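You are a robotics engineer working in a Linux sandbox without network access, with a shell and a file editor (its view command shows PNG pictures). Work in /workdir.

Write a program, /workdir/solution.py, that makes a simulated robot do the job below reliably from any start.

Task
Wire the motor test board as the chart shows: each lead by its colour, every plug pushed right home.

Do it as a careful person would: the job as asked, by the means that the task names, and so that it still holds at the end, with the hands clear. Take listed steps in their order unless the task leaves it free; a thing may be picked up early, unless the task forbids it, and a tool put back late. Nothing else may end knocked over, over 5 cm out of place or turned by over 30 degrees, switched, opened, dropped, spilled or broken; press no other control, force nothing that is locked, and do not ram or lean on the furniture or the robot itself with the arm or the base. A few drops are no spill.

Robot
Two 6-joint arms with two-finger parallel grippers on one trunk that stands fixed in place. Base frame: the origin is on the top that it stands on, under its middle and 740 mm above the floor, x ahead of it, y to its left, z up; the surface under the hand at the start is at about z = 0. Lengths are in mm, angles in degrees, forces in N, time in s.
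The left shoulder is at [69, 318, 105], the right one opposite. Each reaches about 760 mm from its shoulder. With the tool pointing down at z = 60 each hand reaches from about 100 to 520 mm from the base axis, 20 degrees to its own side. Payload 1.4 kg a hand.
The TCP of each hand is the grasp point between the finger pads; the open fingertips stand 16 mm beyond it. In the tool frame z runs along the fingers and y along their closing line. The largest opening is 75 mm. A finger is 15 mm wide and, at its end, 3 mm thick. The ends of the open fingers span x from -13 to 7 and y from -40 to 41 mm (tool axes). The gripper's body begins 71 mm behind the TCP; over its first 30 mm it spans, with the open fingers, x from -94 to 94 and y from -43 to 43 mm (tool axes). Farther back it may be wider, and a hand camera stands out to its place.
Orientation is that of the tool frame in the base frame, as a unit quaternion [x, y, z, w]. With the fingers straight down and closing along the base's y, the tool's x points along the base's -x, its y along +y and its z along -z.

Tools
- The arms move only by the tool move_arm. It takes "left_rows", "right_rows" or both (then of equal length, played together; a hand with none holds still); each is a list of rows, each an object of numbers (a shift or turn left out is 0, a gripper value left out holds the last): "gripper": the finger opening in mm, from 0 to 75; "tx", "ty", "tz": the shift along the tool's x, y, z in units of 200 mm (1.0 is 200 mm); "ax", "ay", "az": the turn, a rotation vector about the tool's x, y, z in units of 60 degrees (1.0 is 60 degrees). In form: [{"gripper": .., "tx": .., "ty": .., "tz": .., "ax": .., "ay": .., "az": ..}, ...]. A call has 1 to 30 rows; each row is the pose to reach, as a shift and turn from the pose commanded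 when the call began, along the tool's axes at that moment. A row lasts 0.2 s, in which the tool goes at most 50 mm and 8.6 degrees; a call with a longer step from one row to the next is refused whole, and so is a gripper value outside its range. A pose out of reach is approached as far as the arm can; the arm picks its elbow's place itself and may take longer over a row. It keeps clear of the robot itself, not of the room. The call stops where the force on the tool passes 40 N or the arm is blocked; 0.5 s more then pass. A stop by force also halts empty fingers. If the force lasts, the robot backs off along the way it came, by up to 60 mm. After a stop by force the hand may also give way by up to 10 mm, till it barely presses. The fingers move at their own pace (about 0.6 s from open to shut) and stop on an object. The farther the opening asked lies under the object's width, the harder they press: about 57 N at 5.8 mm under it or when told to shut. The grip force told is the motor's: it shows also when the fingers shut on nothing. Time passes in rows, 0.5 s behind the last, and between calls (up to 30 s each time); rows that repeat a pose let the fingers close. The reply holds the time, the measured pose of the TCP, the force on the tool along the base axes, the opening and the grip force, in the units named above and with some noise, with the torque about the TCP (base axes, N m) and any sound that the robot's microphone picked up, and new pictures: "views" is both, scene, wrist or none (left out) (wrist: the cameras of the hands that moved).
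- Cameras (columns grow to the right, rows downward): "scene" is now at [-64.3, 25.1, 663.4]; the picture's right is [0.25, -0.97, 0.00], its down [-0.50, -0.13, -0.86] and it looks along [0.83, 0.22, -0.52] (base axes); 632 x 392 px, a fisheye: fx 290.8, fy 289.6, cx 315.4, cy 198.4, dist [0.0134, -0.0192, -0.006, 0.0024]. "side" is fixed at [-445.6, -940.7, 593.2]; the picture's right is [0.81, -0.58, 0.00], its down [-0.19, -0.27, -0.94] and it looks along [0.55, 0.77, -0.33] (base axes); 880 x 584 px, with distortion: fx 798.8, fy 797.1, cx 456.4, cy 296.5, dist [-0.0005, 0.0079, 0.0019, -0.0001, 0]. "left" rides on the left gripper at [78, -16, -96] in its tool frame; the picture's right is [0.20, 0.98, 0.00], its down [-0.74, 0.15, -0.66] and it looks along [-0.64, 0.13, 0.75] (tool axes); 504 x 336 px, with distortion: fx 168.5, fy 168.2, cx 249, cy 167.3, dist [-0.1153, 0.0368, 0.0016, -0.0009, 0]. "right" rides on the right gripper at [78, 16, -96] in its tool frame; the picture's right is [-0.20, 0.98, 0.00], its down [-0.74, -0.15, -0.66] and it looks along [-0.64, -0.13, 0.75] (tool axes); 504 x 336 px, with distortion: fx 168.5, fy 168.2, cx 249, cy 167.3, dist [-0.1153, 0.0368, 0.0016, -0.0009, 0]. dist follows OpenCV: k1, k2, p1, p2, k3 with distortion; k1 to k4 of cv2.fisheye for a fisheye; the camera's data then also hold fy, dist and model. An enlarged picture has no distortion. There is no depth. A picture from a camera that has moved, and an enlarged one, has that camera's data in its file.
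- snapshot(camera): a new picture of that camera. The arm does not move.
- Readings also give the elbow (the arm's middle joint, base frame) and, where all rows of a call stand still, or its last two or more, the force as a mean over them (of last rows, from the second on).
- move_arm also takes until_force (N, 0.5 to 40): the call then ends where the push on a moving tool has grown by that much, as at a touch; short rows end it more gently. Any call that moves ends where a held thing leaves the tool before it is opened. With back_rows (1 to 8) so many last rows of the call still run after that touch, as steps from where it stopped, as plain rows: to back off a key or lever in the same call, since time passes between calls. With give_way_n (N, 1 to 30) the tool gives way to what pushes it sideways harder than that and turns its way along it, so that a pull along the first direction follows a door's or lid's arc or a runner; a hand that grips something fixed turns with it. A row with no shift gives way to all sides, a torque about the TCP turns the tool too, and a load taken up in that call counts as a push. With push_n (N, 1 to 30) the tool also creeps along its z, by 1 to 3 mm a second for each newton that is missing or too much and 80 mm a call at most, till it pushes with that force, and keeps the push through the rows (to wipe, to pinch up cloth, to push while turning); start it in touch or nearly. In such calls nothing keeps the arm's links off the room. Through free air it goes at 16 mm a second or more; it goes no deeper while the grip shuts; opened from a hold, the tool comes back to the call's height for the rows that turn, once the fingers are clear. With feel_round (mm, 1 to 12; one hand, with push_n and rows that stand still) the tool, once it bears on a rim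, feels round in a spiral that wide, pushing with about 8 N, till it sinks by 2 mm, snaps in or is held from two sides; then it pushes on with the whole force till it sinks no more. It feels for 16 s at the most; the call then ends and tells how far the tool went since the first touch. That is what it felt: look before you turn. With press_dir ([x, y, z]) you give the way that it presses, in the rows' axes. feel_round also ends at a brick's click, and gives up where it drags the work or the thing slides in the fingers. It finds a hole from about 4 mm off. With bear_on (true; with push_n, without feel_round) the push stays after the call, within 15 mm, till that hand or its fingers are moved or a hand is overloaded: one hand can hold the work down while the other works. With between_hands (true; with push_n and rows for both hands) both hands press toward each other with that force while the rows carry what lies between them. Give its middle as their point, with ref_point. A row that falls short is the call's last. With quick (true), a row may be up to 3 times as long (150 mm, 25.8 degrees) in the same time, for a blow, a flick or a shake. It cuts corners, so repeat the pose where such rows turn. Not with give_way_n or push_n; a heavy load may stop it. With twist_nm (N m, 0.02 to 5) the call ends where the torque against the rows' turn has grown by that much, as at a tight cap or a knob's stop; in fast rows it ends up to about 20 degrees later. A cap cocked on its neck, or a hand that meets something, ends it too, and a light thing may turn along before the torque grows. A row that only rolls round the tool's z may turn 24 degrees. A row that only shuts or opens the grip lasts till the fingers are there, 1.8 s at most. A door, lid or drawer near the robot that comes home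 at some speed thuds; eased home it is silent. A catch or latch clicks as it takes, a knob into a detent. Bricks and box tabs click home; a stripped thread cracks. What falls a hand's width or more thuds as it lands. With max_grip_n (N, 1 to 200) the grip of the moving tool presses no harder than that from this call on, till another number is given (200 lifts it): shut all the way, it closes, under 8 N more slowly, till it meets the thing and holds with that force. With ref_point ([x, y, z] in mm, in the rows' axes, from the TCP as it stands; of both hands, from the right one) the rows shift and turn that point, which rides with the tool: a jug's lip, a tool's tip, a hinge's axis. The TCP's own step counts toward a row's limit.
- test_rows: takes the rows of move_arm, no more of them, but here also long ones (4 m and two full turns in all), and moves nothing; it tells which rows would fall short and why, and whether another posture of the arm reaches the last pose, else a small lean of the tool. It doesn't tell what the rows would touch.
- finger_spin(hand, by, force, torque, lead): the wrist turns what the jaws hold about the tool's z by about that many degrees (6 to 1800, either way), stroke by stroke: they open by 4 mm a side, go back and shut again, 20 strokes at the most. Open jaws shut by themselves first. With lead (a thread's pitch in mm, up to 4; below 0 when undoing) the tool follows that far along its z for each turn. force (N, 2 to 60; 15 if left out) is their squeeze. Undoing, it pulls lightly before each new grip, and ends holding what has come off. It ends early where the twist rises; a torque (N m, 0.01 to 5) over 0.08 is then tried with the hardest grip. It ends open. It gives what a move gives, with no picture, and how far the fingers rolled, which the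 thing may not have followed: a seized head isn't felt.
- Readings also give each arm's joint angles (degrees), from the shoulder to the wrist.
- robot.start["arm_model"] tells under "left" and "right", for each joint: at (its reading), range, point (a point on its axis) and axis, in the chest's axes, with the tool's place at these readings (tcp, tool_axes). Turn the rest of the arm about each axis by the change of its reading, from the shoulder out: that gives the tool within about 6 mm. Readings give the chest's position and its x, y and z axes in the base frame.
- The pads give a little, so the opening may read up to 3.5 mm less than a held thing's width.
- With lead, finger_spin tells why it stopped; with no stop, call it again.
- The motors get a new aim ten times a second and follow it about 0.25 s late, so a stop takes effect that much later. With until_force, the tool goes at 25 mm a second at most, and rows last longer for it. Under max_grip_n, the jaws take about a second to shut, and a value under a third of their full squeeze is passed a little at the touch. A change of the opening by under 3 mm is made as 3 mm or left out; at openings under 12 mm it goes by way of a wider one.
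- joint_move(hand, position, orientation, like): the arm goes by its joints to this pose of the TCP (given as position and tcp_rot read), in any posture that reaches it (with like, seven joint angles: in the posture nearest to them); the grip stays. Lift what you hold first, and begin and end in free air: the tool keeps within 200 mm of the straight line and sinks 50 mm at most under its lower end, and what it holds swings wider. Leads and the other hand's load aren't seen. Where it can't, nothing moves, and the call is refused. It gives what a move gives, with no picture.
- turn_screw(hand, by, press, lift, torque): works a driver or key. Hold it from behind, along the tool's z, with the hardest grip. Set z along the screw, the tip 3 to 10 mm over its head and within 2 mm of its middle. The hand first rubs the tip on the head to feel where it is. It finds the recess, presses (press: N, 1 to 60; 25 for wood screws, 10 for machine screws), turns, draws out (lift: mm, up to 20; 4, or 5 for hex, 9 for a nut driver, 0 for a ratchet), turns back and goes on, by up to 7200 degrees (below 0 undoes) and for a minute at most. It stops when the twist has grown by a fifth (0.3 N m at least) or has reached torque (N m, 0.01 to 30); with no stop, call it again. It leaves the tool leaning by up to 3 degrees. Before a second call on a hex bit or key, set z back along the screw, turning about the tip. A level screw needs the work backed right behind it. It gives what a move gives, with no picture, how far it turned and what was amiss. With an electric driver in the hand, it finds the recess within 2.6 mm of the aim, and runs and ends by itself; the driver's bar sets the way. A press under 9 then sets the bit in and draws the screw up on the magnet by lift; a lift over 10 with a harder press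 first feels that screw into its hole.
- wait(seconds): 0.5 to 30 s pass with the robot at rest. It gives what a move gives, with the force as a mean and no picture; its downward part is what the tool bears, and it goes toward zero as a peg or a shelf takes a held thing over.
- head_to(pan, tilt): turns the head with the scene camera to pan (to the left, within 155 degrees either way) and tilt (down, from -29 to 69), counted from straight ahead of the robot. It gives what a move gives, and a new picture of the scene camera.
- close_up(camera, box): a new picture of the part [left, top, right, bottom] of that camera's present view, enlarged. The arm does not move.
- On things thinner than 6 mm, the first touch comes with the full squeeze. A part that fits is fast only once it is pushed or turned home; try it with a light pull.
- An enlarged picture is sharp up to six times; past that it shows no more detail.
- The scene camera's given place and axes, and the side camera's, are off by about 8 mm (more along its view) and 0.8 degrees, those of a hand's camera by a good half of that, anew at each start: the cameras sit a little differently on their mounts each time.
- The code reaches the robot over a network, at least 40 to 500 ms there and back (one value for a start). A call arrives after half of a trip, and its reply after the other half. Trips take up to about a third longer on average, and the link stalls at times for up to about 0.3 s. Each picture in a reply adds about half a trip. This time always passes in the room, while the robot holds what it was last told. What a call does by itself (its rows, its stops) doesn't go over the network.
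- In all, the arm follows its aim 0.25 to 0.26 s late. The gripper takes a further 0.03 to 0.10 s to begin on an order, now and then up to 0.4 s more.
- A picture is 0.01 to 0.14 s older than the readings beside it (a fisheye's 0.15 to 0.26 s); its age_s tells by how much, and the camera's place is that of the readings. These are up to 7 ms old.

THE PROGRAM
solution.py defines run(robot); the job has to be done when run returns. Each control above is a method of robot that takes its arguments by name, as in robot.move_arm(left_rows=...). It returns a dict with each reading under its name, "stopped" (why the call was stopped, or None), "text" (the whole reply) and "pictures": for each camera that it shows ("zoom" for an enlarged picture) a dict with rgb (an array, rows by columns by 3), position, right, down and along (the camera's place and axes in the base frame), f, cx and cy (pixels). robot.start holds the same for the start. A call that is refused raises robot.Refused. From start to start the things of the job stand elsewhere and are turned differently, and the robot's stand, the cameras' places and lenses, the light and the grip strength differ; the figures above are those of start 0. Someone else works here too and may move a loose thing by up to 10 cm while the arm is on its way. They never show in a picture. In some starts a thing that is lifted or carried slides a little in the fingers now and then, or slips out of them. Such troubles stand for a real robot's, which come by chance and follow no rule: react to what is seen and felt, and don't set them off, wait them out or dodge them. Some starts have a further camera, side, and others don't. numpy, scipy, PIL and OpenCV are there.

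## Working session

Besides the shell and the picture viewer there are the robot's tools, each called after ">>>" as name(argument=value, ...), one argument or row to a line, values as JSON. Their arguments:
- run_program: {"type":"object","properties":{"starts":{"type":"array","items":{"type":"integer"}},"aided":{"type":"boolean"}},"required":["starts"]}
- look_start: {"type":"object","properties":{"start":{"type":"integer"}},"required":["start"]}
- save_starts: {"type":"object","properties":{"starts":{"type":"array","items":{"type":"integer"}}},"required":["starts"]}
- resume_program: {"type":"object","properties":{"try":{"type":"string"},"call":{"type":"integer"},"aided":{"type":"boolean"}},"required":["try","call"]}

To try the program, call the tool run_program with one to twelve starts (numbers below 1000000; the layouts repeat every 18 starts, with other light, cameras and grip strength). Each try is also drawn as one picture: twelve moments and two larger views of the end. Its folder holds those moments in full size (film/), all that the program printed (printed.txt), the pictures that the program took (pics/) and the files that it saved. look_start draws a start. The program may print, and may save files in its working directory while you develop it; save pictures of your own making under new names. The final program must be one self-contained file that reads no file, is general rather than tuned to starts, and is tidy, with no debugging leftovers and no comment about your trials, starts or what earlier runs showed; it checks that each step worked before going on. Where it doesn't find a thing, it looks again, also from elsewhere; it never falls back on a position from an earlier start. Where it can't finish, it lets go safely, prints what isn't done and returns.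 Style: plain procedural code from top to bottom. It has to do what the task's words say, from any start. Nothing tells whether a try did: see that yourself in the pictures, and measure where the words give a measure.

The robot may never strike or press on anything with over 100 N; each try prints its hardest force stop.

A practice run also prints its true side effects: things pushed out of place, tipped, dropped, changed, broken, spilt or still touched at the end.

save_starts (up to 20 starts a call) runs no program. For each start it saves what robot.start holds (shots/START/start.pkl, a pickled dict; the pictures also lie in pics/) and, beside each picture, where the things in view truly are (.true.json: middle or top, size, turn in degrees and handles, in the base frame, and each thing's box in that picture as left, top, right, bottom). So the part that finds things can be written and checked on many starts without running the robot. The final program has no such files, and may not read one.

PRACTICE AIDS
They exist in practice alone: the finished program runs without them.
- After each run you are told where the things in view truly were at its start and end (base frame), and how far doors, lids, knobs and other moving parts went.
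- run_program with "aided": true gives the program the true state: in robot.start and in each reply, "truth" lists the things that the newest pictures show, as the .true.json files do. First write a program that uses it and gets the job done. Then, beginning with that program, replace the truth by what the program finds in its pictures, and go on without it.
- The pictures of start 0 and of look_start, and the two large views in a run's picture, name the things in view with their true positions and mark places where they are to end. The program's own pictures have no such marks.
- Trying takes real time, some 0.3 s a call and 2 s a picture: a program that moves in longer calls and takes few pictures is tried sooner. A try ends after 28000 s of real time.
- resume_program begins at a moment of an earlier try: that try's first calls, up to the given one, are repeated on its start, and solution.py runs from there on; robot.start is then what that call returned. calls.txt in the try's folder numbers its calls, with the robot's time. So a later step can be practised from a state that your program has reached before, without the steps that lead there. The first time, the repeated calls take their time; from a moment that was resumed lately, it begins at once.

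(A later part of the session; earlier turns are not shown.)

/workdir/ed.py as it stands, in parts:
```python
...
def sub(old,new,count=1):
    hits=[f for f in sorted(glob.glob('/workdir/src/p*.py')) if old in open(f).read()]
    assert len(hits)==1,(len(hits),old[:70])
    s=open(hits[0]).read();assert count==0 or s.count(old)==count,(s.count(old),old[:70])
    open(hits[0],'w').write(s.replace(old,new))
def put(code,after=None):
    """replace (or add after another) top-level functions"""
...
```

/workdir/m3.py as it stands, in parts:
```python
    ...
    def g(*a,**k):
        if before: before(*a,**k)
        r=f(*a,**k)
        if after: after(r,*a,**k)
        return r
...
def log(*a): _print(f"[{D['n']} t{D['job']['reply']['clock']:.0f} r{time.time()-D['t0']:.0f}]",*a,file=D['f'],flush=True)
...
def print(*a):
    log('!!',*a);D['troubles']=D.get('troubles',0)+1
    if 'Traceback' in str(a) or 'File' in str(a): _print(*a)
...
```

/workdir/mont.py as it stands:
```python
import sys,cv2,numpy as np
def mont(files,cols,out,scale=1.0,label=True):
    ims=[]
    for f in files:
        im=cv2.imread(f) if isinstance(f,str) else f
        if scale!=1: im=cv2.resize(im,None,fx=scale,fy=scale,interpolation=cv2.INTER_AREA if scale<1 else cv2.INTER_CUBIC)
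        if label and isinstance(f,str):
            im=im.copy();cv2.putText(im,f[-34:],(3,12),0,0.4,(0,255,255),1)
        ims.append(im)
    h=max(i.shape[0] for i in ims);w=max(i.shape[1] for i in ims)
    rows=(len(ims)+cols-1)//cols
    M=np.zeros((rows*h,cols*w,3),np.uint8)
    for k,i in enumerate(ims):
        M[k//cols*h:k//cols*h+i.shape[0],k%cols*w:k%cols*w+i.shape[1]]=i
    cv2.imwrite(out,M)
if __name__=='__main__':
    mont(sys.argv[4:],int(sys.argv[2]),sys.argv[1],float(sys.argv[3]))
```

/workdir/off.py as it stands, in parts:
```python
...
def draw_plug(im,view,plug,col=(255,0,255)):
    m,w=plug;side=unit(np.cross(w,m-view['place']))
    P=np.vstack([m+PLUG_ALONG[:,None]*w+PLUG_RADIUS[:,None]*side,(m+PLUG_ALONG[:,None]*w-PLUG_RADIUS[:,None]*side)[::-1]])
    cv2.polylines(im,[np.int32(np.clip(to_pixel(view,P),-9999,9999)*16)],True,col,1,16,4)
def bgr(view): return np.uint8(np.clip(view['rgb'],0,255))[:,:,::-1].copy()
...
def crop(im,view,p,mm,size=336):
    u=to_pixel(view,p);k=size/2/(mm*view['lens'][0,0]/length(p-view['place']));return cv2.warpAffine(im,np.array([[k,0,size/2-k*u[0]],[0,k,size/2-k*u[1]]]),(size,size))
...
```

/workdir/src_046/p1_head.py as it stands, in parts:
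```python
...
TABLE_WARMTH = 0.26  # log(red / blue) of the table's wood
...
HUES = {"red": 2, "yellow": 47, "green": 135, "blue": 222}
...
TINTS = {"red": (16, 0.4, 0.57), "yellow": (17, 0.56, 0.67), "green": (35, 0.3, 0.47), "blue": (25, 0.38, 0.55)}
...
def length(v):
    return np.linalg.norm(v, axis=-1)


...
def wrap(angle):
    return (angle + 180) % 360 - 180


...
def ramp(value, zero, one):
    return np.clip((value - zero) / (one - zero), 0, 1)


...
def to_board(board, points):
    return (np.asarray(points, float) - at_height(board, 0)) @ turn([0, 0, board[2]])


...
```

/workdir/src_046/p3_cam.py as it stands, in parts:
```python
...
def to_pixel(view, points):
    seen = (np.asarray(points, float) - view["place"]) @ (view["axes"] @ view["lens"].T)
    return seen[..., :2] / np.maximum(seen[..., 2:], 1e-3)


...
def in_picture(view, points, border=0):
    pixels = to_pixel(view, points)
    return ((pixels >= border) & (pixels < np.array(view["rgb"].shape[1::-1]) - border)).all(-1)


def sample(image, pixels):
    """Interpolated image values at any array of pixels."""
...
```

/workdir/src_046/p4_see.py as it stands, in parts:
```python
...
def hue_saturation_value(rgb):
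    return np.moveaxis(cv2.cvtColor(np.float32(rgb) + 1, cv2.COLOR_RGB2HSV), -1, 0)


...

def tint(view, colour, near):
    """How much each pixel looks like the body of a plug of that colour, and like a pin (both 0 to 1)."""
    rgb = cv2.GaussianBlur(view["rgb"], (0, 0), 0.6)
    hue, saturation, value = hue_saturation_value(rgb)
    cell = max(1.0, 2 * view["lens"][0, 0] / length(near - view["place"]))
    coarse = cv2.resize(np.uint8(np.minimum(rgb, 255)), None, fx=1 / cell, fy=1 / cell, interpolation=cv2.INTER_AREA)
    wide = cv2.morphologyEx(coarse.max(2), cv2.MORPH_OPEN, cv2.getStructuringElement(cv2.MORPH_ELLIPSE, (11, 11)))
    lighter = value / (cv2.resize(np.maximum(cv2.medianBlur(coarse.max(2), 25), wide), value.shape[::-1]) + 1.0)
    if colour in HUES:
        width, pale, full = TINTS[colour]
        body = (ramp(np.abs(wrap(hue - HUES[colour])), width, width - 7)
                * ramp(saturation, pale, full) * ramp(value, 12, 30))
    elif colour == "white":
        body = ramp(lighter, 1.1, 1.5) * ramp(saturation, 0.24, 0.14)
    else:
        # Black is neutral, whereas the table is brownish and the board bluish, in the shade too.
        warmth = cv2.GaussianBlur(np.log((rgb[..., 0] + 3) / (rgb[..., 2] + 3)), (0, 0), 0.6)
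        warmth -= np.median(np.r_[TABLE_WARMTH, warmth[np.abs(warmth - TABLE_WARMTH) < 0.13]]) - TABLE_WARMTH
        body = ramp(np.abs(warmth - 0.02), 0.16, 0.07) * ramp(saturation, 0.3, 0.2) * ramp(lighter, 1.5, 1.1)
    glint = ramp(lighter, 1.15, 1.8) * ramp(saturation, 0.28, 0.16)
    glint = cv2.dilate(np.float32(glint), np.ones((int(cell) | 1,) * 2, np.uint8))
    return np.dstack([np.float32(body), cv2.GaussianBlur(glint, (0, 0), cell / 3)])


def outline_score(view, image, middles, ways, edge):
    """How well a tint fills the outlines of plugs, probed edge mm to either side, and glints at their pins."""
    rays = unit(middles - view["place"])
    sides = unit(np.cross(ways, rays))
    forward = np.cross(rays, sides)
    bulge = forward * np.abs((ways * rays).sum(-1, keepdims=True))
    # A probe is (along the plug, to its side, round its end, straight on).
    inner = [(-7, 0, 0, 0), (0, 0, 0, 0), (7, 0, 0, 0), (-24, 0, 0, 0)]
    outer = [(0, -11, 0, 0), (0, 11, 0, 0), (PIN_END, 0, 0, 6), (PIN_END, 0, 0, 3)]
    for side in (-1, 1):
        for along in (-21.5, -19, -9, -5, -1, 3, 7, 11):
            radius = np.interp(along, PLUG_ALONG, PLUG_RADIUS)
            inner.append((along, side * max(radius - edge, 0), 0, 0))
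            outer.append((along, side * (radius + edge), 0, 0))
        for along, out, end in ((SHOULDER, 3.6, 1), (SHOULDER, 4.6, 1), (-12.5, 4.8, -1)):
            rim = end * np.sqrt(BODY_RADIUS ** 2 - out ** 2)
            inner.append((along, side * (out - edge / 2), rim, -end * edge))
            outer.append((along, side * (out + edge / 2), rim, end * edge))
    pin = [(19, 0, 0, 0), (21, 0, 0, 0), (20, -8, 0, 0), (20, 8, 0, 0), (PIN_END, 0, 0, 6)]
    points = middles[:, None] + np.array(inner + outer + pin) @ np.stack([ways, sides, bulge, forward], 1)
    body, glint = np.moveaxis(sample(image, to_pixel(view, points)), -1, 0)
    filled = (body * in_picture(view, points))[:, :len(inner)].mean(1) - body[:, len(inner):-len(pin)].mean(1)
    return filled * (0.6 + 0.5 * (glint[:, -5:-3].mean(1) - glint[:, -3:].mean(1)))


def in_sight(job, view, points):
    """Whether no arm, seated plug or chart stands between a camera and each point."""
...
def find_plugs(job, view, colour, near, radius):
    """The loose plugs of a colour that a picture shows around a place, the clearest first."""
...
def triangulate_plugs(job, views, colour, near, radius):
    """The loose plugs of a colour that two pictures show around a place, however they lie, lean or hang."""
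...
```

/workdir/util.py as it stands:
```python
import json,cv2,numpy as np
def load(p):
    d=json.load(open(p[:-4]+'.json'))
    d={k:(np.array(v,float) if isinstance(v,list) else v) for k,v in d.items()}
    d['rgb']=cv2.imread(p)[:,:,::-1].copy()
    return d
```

View /workdir/v/a.png

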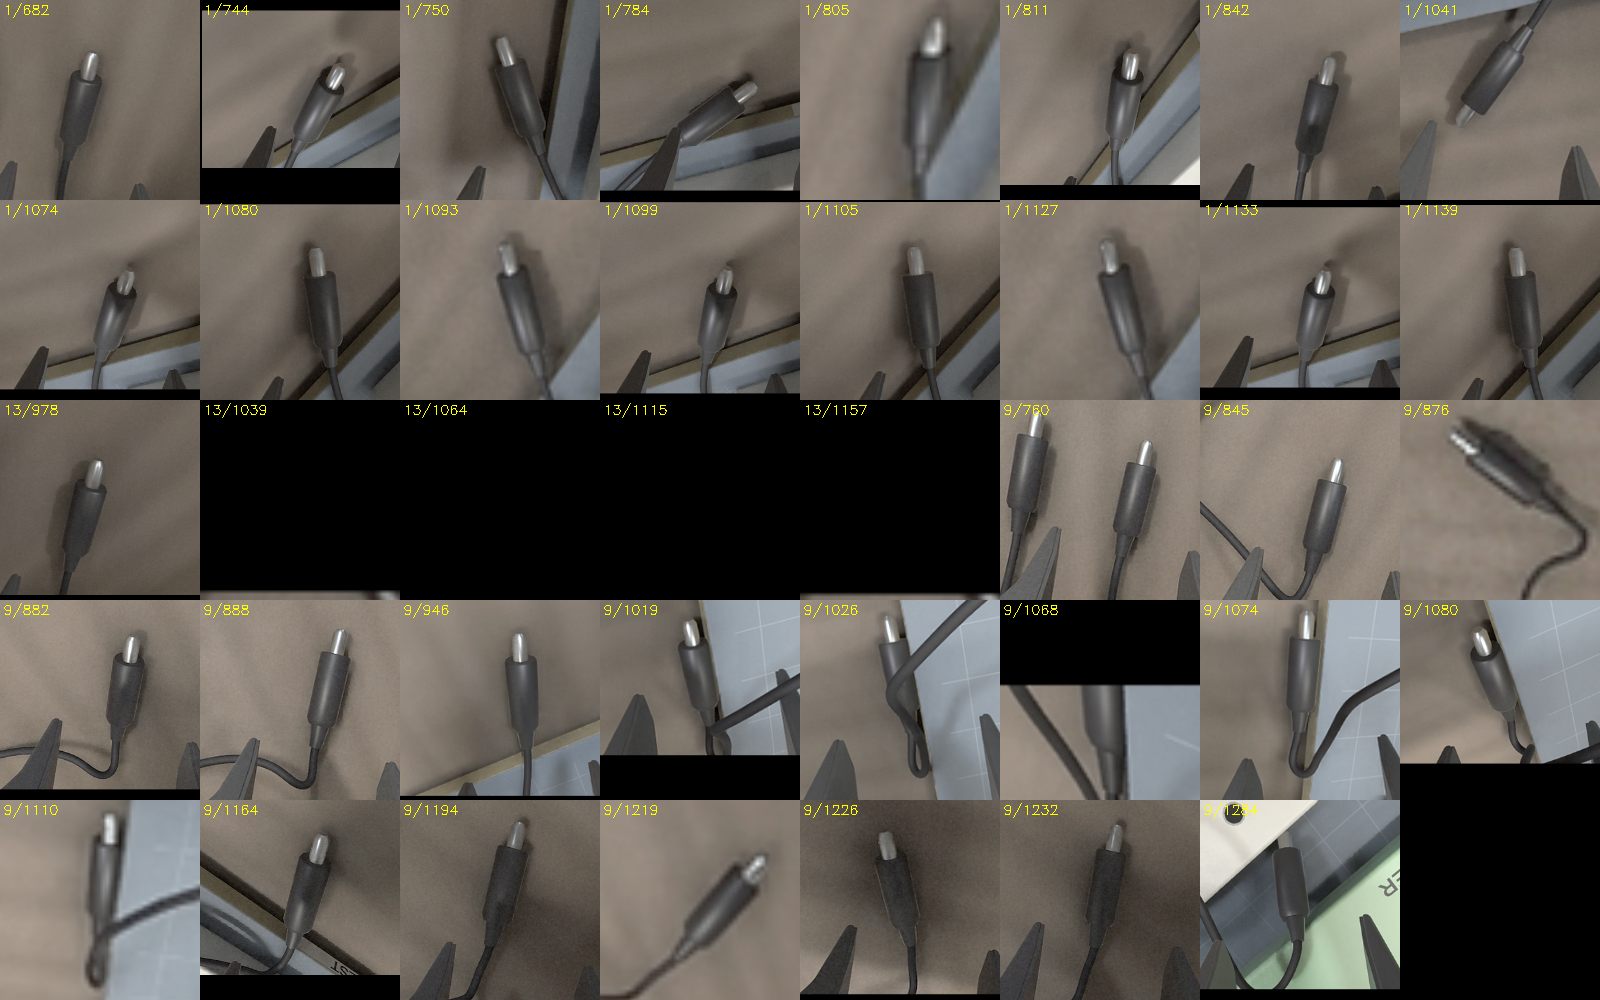

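```bash
cd /workdir && export OMP_NUM_THREADS=1 && cat > t15.py <<'E'
# python3 t15.py st|hd|wd colour [step] : true/false qualities
from off import *
from multiprocessing import Pool
kind,c=sys.argv[1:3];S=pickle.load(open(f'{kind}_{c}.pkl','rb'))[::int(sys.argv[3]) if len(sys.argv)>3 else 1]
_d=distinct_plugs
def distinct_plugs(job,f,c,least=0): return _d(job,f,'red',.2)
def one(i):
    r=S[i];job=r['job'];v=dict(r['view'],rgb=np.float32(r['view']['rgb']))
    if len(job['chart'])!=2 or np.ndim(job['chart'][1])!=1: job['chart']=(job['board'],job['chart'][0])
    if kind=='st': o=dict(r['other'],rgb=np.float32(r['other']['rgb']));F=triangulate_plugs(job,[o,v],c,r['near'],r['radius'])
    else: F=find_plugs(job,v,c,r['near'],r['radius'])
    T=[t for t in r['truth'] if t['name']==c+' plug' and not 42<t['centre'][2]<48 and np.abs(np.array(t['centre'])-r['near'])[:2].max()<r['radius']-5 and in_picture(v,np.array(t['centre']),10) and (kind=='st' or in_sight(job,v,np.array([t['centre']]))[0])]
    good=[];bad=[];ims=[]
    for p,q in F:
        t=min(T,key=lambda t:length(np.array(t['centre'])-p[0]),default=None);ok=t is not None and length(np.array(t['centre'])-p[0])<19 and not any(t is g[3] for g in good)
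        if ok: good.append((q,p[0][2]-t['centre'][2],np.degrees(np.arccos(-p[1][2]))-t['tilt'],t))
        else: bad.append((q,to_board(job['board'],p[0]).round()))
        im=np.uint8(255*(bgr(v)/255)**.7);k=3 if kind!='st' or r['radius']>99 else 1
        v2=dict(v,lens=np.diag([k,k,1])@v['lens']+np.array([[0,0,k/2-.5],[0,0,k/2-.5],[0,0,0]]));im=cv2.resize(im,None,fx=k,fy=k);draw_plug(im,v2,p);im=crop(im,v2,p[0],36,130)
        cv2.putText(im,f"{r['dir'][9:]}/{r['n']} {q:.2f}",(1,11),0,.4,(0,255,0) if ok else (0,255,255),1);ims.append((ok,q,im))
    return good+[(0,0,0,t) for t in T if not any(t is g[3] for g in good)],bad,ims
t0=time.time()
with Pool(2) as P: R=P.map(one,range(len(S)))
G=np.array([g[:3] for r in R for g in r[0]]);Bd=np.array([max([b[0] for b in r[1]],default=0) for r in R])
np.set_printoptions(precision=2)
if len(G): print('true q',np.percentile(G[:,0],[0,5,10,25,50,75]),'n',len(G),'missed',(G[:,0]==0).sum(),'|dz|',np.percentile(abs(G[:,1]),[50,90,100]),'|tilt|',np.percentile(abs(G[:,2]),[50,90,100]))
print('false q',np.percentile(Bd,[50,75,90,95,100]),'time',round((time.time()-t0)*2/len(S),1))
I=[x for r in R for x in r[2]];n=int(os.environ.get('N',24))
ims=[x[2] for x in sorted([x for x in I if x[0]],key=lambda x:x[1])[:n]]+[x[2] for x in sorted([x for x in I if not x[0]],key=lambda x:-x[1])[int(os.environ.get('SKIP',0)):][:int(os.environ.get('M',12))]]
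while len(ims)%12: ims.append(ims[0]*0)
cv2.imwrite('v/a.png',np.vstack([np.hstack(ims[i:i+12]) for i in range(0,len(ims),12)]))
E
python3 t15.py st black; python3 t15.py hd black 2
python3 - <<'E'
from ed import *
put('''def tint(view, colour, near):
    """Three images: how like a plug's body each pixel is, a level that drops by 1 at its outline, how like a pin."""
    rgb = cv2.GaussianBlur(view["rgb"], (0, 0), 0.6)
    hue, saturation, value = hue_saturation_value(rgb)
    cell = max(1.0, 2 * view["lens"][0, 0] / length(near - view["place"]))
    coarse = cv2.resize(np.uint8(np.minimum(rgb, 255)), None, fx=1 / cell, fy=1 / cell, interpolation=cv2.INTER_AREA)
    wide = cv2.morphologyEx(coarse.max(2), cv2.MORPH_OPEN, cv2.getStructuringElement(cv2.MORPH_ELLIPSE, (11, 11)))
    lighter = value / (cv2.resize(np.maximum(cv2.medianBlur(coarse.max(2), 25), wide), value.shape[::-1]) + 1.0)
    glint = ramp(lighter, 1.15, 1.8) * ramp(saturation, 0.28, 0.16)
    if colour in HUES:
        width, pale, full = TINTS[colour]
        level = body = (ramp(np.abs(wrap(hue - HUES[colour])), width, width - 7)
                        * ramp(saturation, pale, full) * ramp(value, 12, 30))
    elif colour == "white":
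        level = body = ramp(lighter, 1.1, 1.5) * ramp(saturation, 0.24, 0.14)
    else:
        # Black is neutral, whereas the table is brownish and the board bluish, in the shade too.
        warmth = cv2.GaussianBlur(np.log((rgb[..., 0] + 3) / (rgb[..., 2] + 3)), (0, 0), 0.6)
        warmth -= np.median(np.r_[TABLE_WARMTH, warmth[np.abs(warmth - TABLE_WARMTH) < 0.13]]) - TABLE_WARMTH
        neutral = ramp(np.abs(warmth - 0.04), 0.18, 0.09) * ramp(saturation, 0.3, 0.2)
        body = neutral * ramp(lighter, 1.3, 0.9)
        level = 0.3 * body - 2 * np.log(value + 8)
        glint = np.maximum(glint, neutral * ramp(lighter, 0.7, 1.1))
    glint = cv2.dilate(np.float32(glint), np.ones((int(cell) | 1,) * 2, np.uint8))
    return np.float32(np.dstack([body, level, cv2.GaussianBlur(glint, (0, 0), cell / 3)]))
''')
sub('''    body, glint = np.moveaxis(sample(image, to_pixel(view, points)), -1, 0)
    filled = (body * in_picture(view, points))[:, :len(inner)].mean(1) - body[:, len(inner):-len(pin)].mean(1)
    return filled * (0.6 + 0.5 * (glint[:, -5:-3].mean(1) - glint[:, -3:].mean(1)))''','''    body, level, glint = np.moveaxis(sample(image, to_pixel(view, points)), -1, 0)
    steps = np.clip(level[:, :len(inner)] - level[:, len(inner):-len(pin)], -1, in_picture(view, points[:, :len(inner)]))
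    filled = steps.mean(1) * ramp(body[:, :len(inner)].mean(1), 0, 0.4)
    return filled * (0.6 + 0.5 * (glint[:, -5:-3].mean(1) - glint[:, -3:].mean(1)))''')
E
cat ed.py | head -30; python3 t15.py hd black 2;python3 t15.py st black
```

```text
true q [0.   0.   0.2  0.42 0.54 0.61] n 37 missed 4 |dz| [1.1  4.7  7.49] |tilt| [ 3.7  12.62 62.81]
false q [0.   0.33 0.47 0.48 0.52] time 0.6
true q [0.   0.   0.   0.   0.55 0.61] n 47 missed 13 |dz| [ 0.18  1.7  10.53] |tilt| [ 1.24  9.94 28.88]
false q [0.   0.   0.52 0.57 0.69] time 0.4
import glob
def sub(old,new,count=1):
    hits=[f for f in sorted(glob.glob('/workdir/src/p*.py')) if old in open(f).read()]
    assert len(hits)==1,(len(hits),old[:70])
    s=open(hits[0]).read();assert count==0 or s.count(old)==count,(s.count(old),old[:70])
    open(hits[0],'w').write(s.replace(old,new))
def put(code,after=None):
    """replace (or add after another) top-level functions"""
    import re
    for part in re.split(r'\n\n\n(?=def )',code.strip('\n')):
        name=re.match(r'def (\w+)',part).group(1)
        def find(n):
            for f in sorted(glob.glob('/workdir/src/p*.py')):
                s=open(f).read();m=re.search(r'^def '+n+r'\(.*?(?=\n\n\n\S|\n*\Z)',s,re.S|re.M)
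                if m: return f,s,m
        hit=find(name)
        if hit: f,s,m=hit;s=s[:m.start()]+part+s[m.end():]
        else: f,s,m=find(after);s=s[:m.end()]+'\n\n\n'+part+s[m.end():]
        open(f,'w').write(s);after=name
def drop(name):
    import re
    for f in sorted(glob.glob('/workdir/src/p*.py')):
        s=open(f).read();open(f,'w').write(re.sub(r'^def '+name+r'\(.*?(\n\n\n(?=\S)|\n*\Z)','',s,flags=re.S|re.M))
true q [0.   0.   0.   0.64 0.77 0.9 ] n 47 missed 7 |dz| [0.1  1.1  3.34] |tilt| [ 0.82  6.73 22.71]
false q [0.   0.   0.51 0.53 0.62] time 0.4
true q [0.46 0.53 0.56 0.69 0.79 0.95] n 37 missed 0 |dz| [1.25 3.85 4.36] |tilt| [ 2.65 10.04 15.01]
false q [0.39 0.51 0.6  0.67 0.75] time 0.6
```

View /workdir/v/a.png

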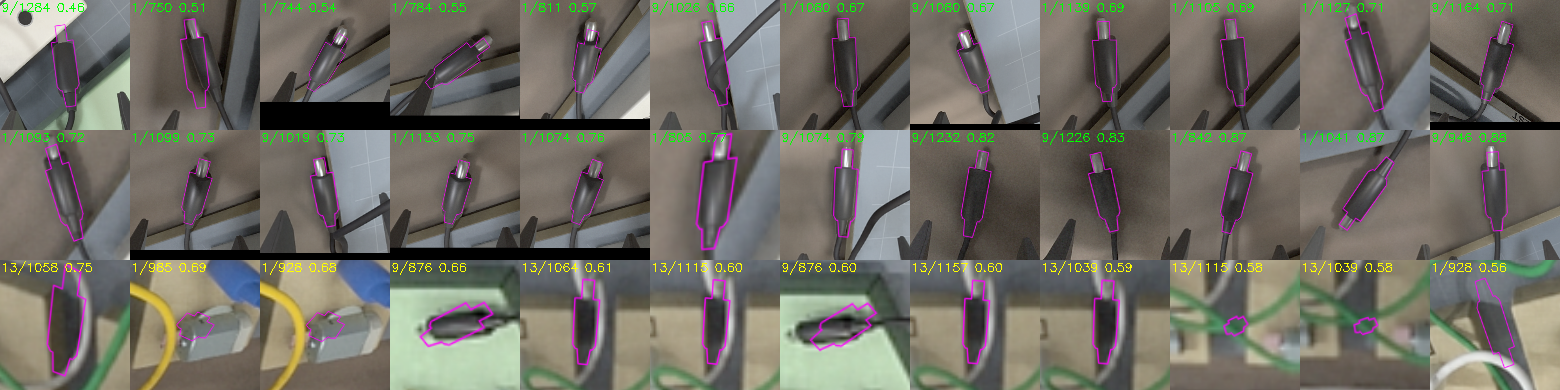

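```bash
cd /workdir && export OMP_NUM_THREADS=1 && python3 - <<'E'
from ed import *
sub('''    filled = steps.mean(1) * ramp(body[:, :len(inner)].mean(1), 0, 0.4)
''','''    filled = steps.mean(1) * ramp(body[:, :len(inner)].mean(1), 0, 0.5) * ramp(length(bulge), 1, 0.85)
''')
E
for v in "0.3 * body - 2" "0.7 * body - 1.5" "1.0 * body - 1.2" "0.7 * neutral - 1.5" "1.0 * neutral - 2"; do sed -i "s/level = .* \* np.log(value + 8)/level = $v * np.log(value + 8)/" src/p4_see.py; echo $v; python3 t15.py hd black 2;python3 t15.py st black; done
```

```text
0.3 NOTES.md __pycache__ ba.pkl ba.py black.pkl boards.pkl build.sh cal.pkl cal.py cal2.pkl cloth.py dbg.py e.py e1.py e2.py e3.py e4.py e5.py e6.py e7.py e8.py ed.py ends.py ev.py hd_black.pkl hd_white.pkl kin.py last.py lg.py lib0.py m1.py m2.py m3.py m4.py m5.py m6.py m7.py m8.py m9.py mkbw.py mock.py mock2.py mont.py off.py old pics pics.py runs selfedge.pkl shots show.py sm.py solution.py src src_024 src_026 src_044 src_046 st_black.pkl st_white.pkl start0 t.py t1.py t10.py t11.py t12.py t13.py t14.py t15.py t2.py t3.py t4.py t5.py t6.py t7.py t8.py t9.py tcal.py tfind.py theld.py util.py v vis0.py wd_black.pkl wd_white.pkl body - 2
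true q [0.   0.   0.   0.63 0.77 0.89] n 47 missed 8 |dz| [0.1  1.1  1.88] |tilt| [0.82 6.23 8.99]
false q [0.   0.   0.51 0.55 0.62] time 0.4
true q [0.4  0.49 0.55 0.69 0.79 0.95] n 37 missed 0 |dz| [1.1  3.62 4.29] |tilt| [ 2.65 12.48 24.41]
false q [0.36 0.51 0.57 0.59 0.66] time 0.5
0.7 NOTES.md __pycache__ ba.pkl ba.py black.pkl boards.pkl build.sh cal.pkl cal.py cal2.pkl cloth.py dbg.py e.py e1.py e2.py e3.py e4.py e5.py e6.py e7.py e8.py ed.py ends.py ev.py hd_black.pkl hd_white.pkl kin.py last.py lg.py lib0.py m1.py m2.py m3.py m4.py m5.py m6.py m7.py m8.py m9.py mkbw.py mock.py mock2.py mont.py off.py old pics pics.py runs selfedge.pkl shots show.py sm.py solution.py src src_024 src_026 src_044 src_046 st_black.pkl st_white.pkl start0 t.py t1.py t10.py t11.py t12.py t13.py t14.py t15.py t2.py t3.py t4.py t5.py t6.py t7.py t8.py t9.py tcal.py tfind.py theld.py util.py v vis0.py wd_black.pkl wd_white.pkl body - 1.5
true q [0.   0.   0.25 0.69 0.84 0.97] n 47 missed 5 |dz| [0.17 1.55 8.75] |tilt| [ 1.01  8.02 31.01]
false q [0.   0.4  0.53 0.56 0.59] time 0.4
true q [0.36 0.53 0.61 0.68 0.85 1.  ] n 37 missed 0 |dz| [1.1  3.49 4.3 ] |tilt| [ 2.9  11.38 28.7 ]
false q [0.36 0.5  0.57 0.62 0.66] time 0.6
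1.0 NOTES.md __pycache__ ba.pkl ba.py black.pkl boards.pkl build.sh cal.pkl cal.py cal2.pkl cloth.py dbg.py e.py e1.py e2.py e3.py e4.py e5.py e6.py e7.py e8.py ed.py ends.py ev.py hd_black.pkl hd_white.pkl kin.py last.py lg.py lib0.py m1.py m2.py m3.py m4.py m5.py m6.py m7.py m8.py m9.py mkbw.py mock.py mock2.py mont.py off.py old pics pics.py runs selfedge.pkl shots show.py sm.py solution.py src src_024 src_026 src_044 src_046 st_black.pkl st_white.pkl start0 t.py t1.py t10.py t11.py t12.py t13.py t14.py t15.py t2.py t3.py t4.py t5.py t6.py t7.py t8.py t9.py tcal.py tfind.py theld.py util.py v vis0.py wd_black.pkl wd_white.pkl body - 1.2
true q [0.   0.   0.49 0.78 0.87 1.  ] n 47 missed 4 |dz| [0.21 1.93 9.53] |tilt| [ 1.26  9.9  32.06]
false q [0.   0.47 0.56 0.59 0.63] time 0.4
true q [0.39 0.57 0.63 0.71 0.88 1.01] n 37 missed 0 |dz| [1.1  3.4  4.65] |tilt| [ 2.53  8.49 25.4 ]
false q [0.39 0.52 0.57 0.61 0.66] time 0.6
0.7 NOTES.md __pycache__ ba.pkl ba.py black.pkl boards.pkl build.sh cal.pkl cal.py cal2.pkl cloth.py dbg.py e.py e1.py e2.py e3.py e4.py e5.py e6.py e7.py e8.py ed.py ends.py ev.py hd_black.pkl hd_white.pkl kin.py last.py lg.py lib0.py m1.py m2.py m3.py m4.py m5.py m6.py m7.py m8.py m9.py mkbw.py mock.py mock2.py mont.py off.py old pics pics.py runs selfedge.pkl shots show.py sm.py solution.py src src_024 src_026 src_044 src_046 st_black.pkl st_white.pkl start0 t.py t1.py t10.py t11.py t12.py t13.py t14.py t15.py t2.py t3.py t4.py t5.py t6.py t7.py t8.py t9.py tcal.py tfind.py theld.py util.py v vis0.py wd_black.pkl wd_white.pkl neutral - 1.5
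true q [0.   0.   0.   0.69 0.84 0.97] n 47 missed 6 |dz| [0.1  1.39 8.67] |tilt| [ 0.56  7.54 31.26]
false q [0.   0.43 0.54 0.56 0.6 ] time 0.4
true q [0.36 0.53 0.64 0.71 0.84 1.01] n 37 missed 0 |dz| [1.1  3.44 4.32] |tilt| [ 2.44 11.49 27.49]
false q [0.35 0.51 0.55 0.58 0.61] time 0.6
1.0 NOTES.md __pycache__ ba.pkl ba.py black.pkl boards.pkl build.sh cal.pkl cal.py cal2.pkl cloth.py dbg.py e.py e1.py e2.py e3.py e4.py e5.py e6.py e7.py e8.py ed.py ends.py ev.py hd_black.pkl hd_white.pkl kin.py last.py lg.py lib0.py m1.py m2.py m3.py m4.py m5.py m6.py m7.py m8.py m9.py mkbw.py mock.py mock2.py mont.py off.py old pics pics.py runs selfedge.pkl shots show.py sm.py solution.py src src_024 src_026 src_044 src_046 st_black.pkl st_white.pkl start0 t.py t1.py t10.py t11.py t12.py t13.py t14.py t15.py t2.py t3.py t4.py t5.py t6.py t7.py t8.py t9.py tcal.py tfind.py theld.py util.py v vis0.py wd_black.pkl wd_white.pkl neutral - 2
true q [0.   0.   0.45 0.79 0.93 1.02] n 47 missed 4 |dz| [0.1  2.04 8.76] |tilt| [ 1.98  9.45 35.67]
false q [0.   0.53 0.59 0.64 0.67] time 0.4
true q [0.44 0.66 0.71 0.75 0.92 1.04] n 37 missed 0 |dz| [1.1  3.56 4.59] |tilt| [ 2.99 12.7  27.87]
false q [0.41 0.54 0.61 0.65 0.67] time 0.6
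```

```bash
cd /workdir && export OMP_NUM_THREADS=1 && sed -i "s/level = .* \* np.log(value + 8)/level = neutral - 1.5 * np.log(value + 8)/" src/p4_see.py; N=12 python3 t15.py hd black 1; cp v/a.png v/b.png; N=12 python3 t15.py wd black 2; cp v/a.png v/c.png; N=12 python3 t15.py st black; python3 -c "
import cv2,numpy as np
cv2.imwrite('v/a.png',np.vstack([cv2.imread(f'v/{x}.png') for x in 'abc']))"
```

```text
true q [0.   0.   0.47 0.74 0.88 1.  ] n 95 missed 8 |dz| [0.2  1.92 8.7 ] |tilt| [ 1.54 10.74 78.96]
false q [0.   0.44 0.57 0.6  0.68] time 0.4
true q [0.   0.   0.09 0.66 0.81 0.96] n 53 missed 6 |dz| [0.57 2.1  6.98] |tilt| [ 3.78 24.57 40.  ]
false q [0.51 0.63 0.68 0.71 0.79] time 1.0
true q [0.39 0.61 0.69 0.76 0.9  1.03] n 37 missed 0 |dz| [1.15 3.59 4.74] |tilt| [ 2.96 10.68 26.45]
false q [0.4  0.53 0.59 0.64 0.7 ] time 0.6
```

View /workdir/v/a.png

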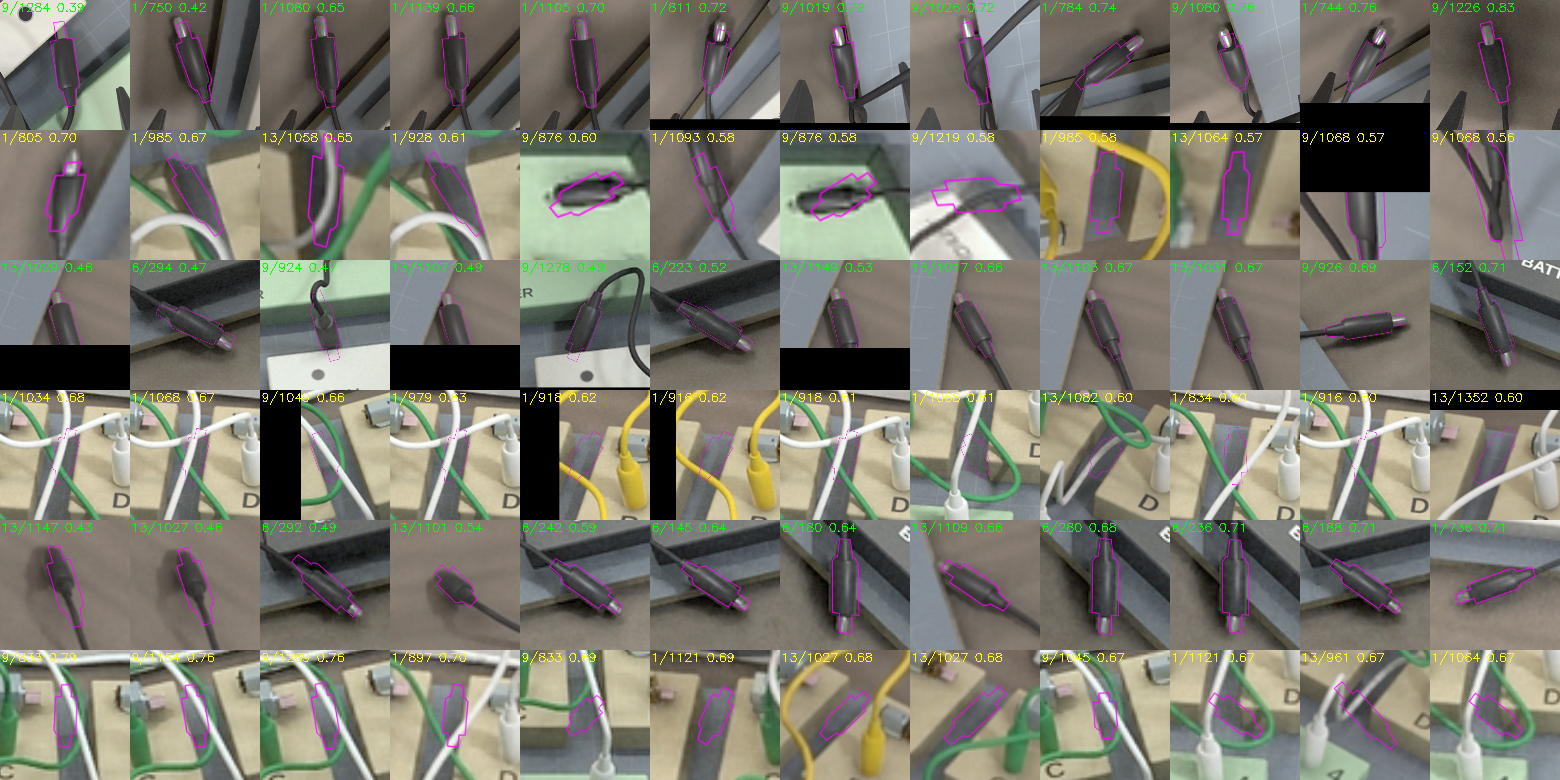

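```bash
cd /workdir && export OMP_NUM_THREADS=1 && python3 - <<'E'
from ed import *
sub('''        body = neutral * ramp(lighter, 1.3, 0.9)
''','''        body = neutral * ramp(np.maximum(lighter, value / np.median(value)), 1.0, 0.65)
''')
E
N=12 python3 t15.py hd black 1; cp v/a.png v/b.png; N=12 python3 t15.py wd black 2; cp v/a.png v/c.png; N=12 python3 t15.py st black; cp v/a.png v/d.png; N=0 M=72 python3 t15.py st white
```

```text
true q [0.   0.   0.48 0.73 0.88 1.  ] n 95 missed 7 |dz| [0.13 2.03 8.75] |tilt| [ 1.7  10.97 78.92]
false q [0.   0.44 0.56 0.6  0.68] time 0.2
true q [0.   0.   0.   0.64 0.82 0.96] n 53 missed 7 |dz| [ 0.55  2.06 10.89] |tilt| [ 3.48 24.04 36.74]
false q [0.48 0.57 0.66 0.67 0.97] time 0.4
true q [0.38 0.5  0.63 0.69 0.9  1.01] n 37 missed 0 |dz| [ 1.1   3.66 10.4 ] |tilt| [ 3.   11.98 26.62]
false q [0.34 0.51 0.58 0.64 0.69] time 0.4
false q [0.91 1.02 1.08 1.09 1.1 ] time 0.3
```

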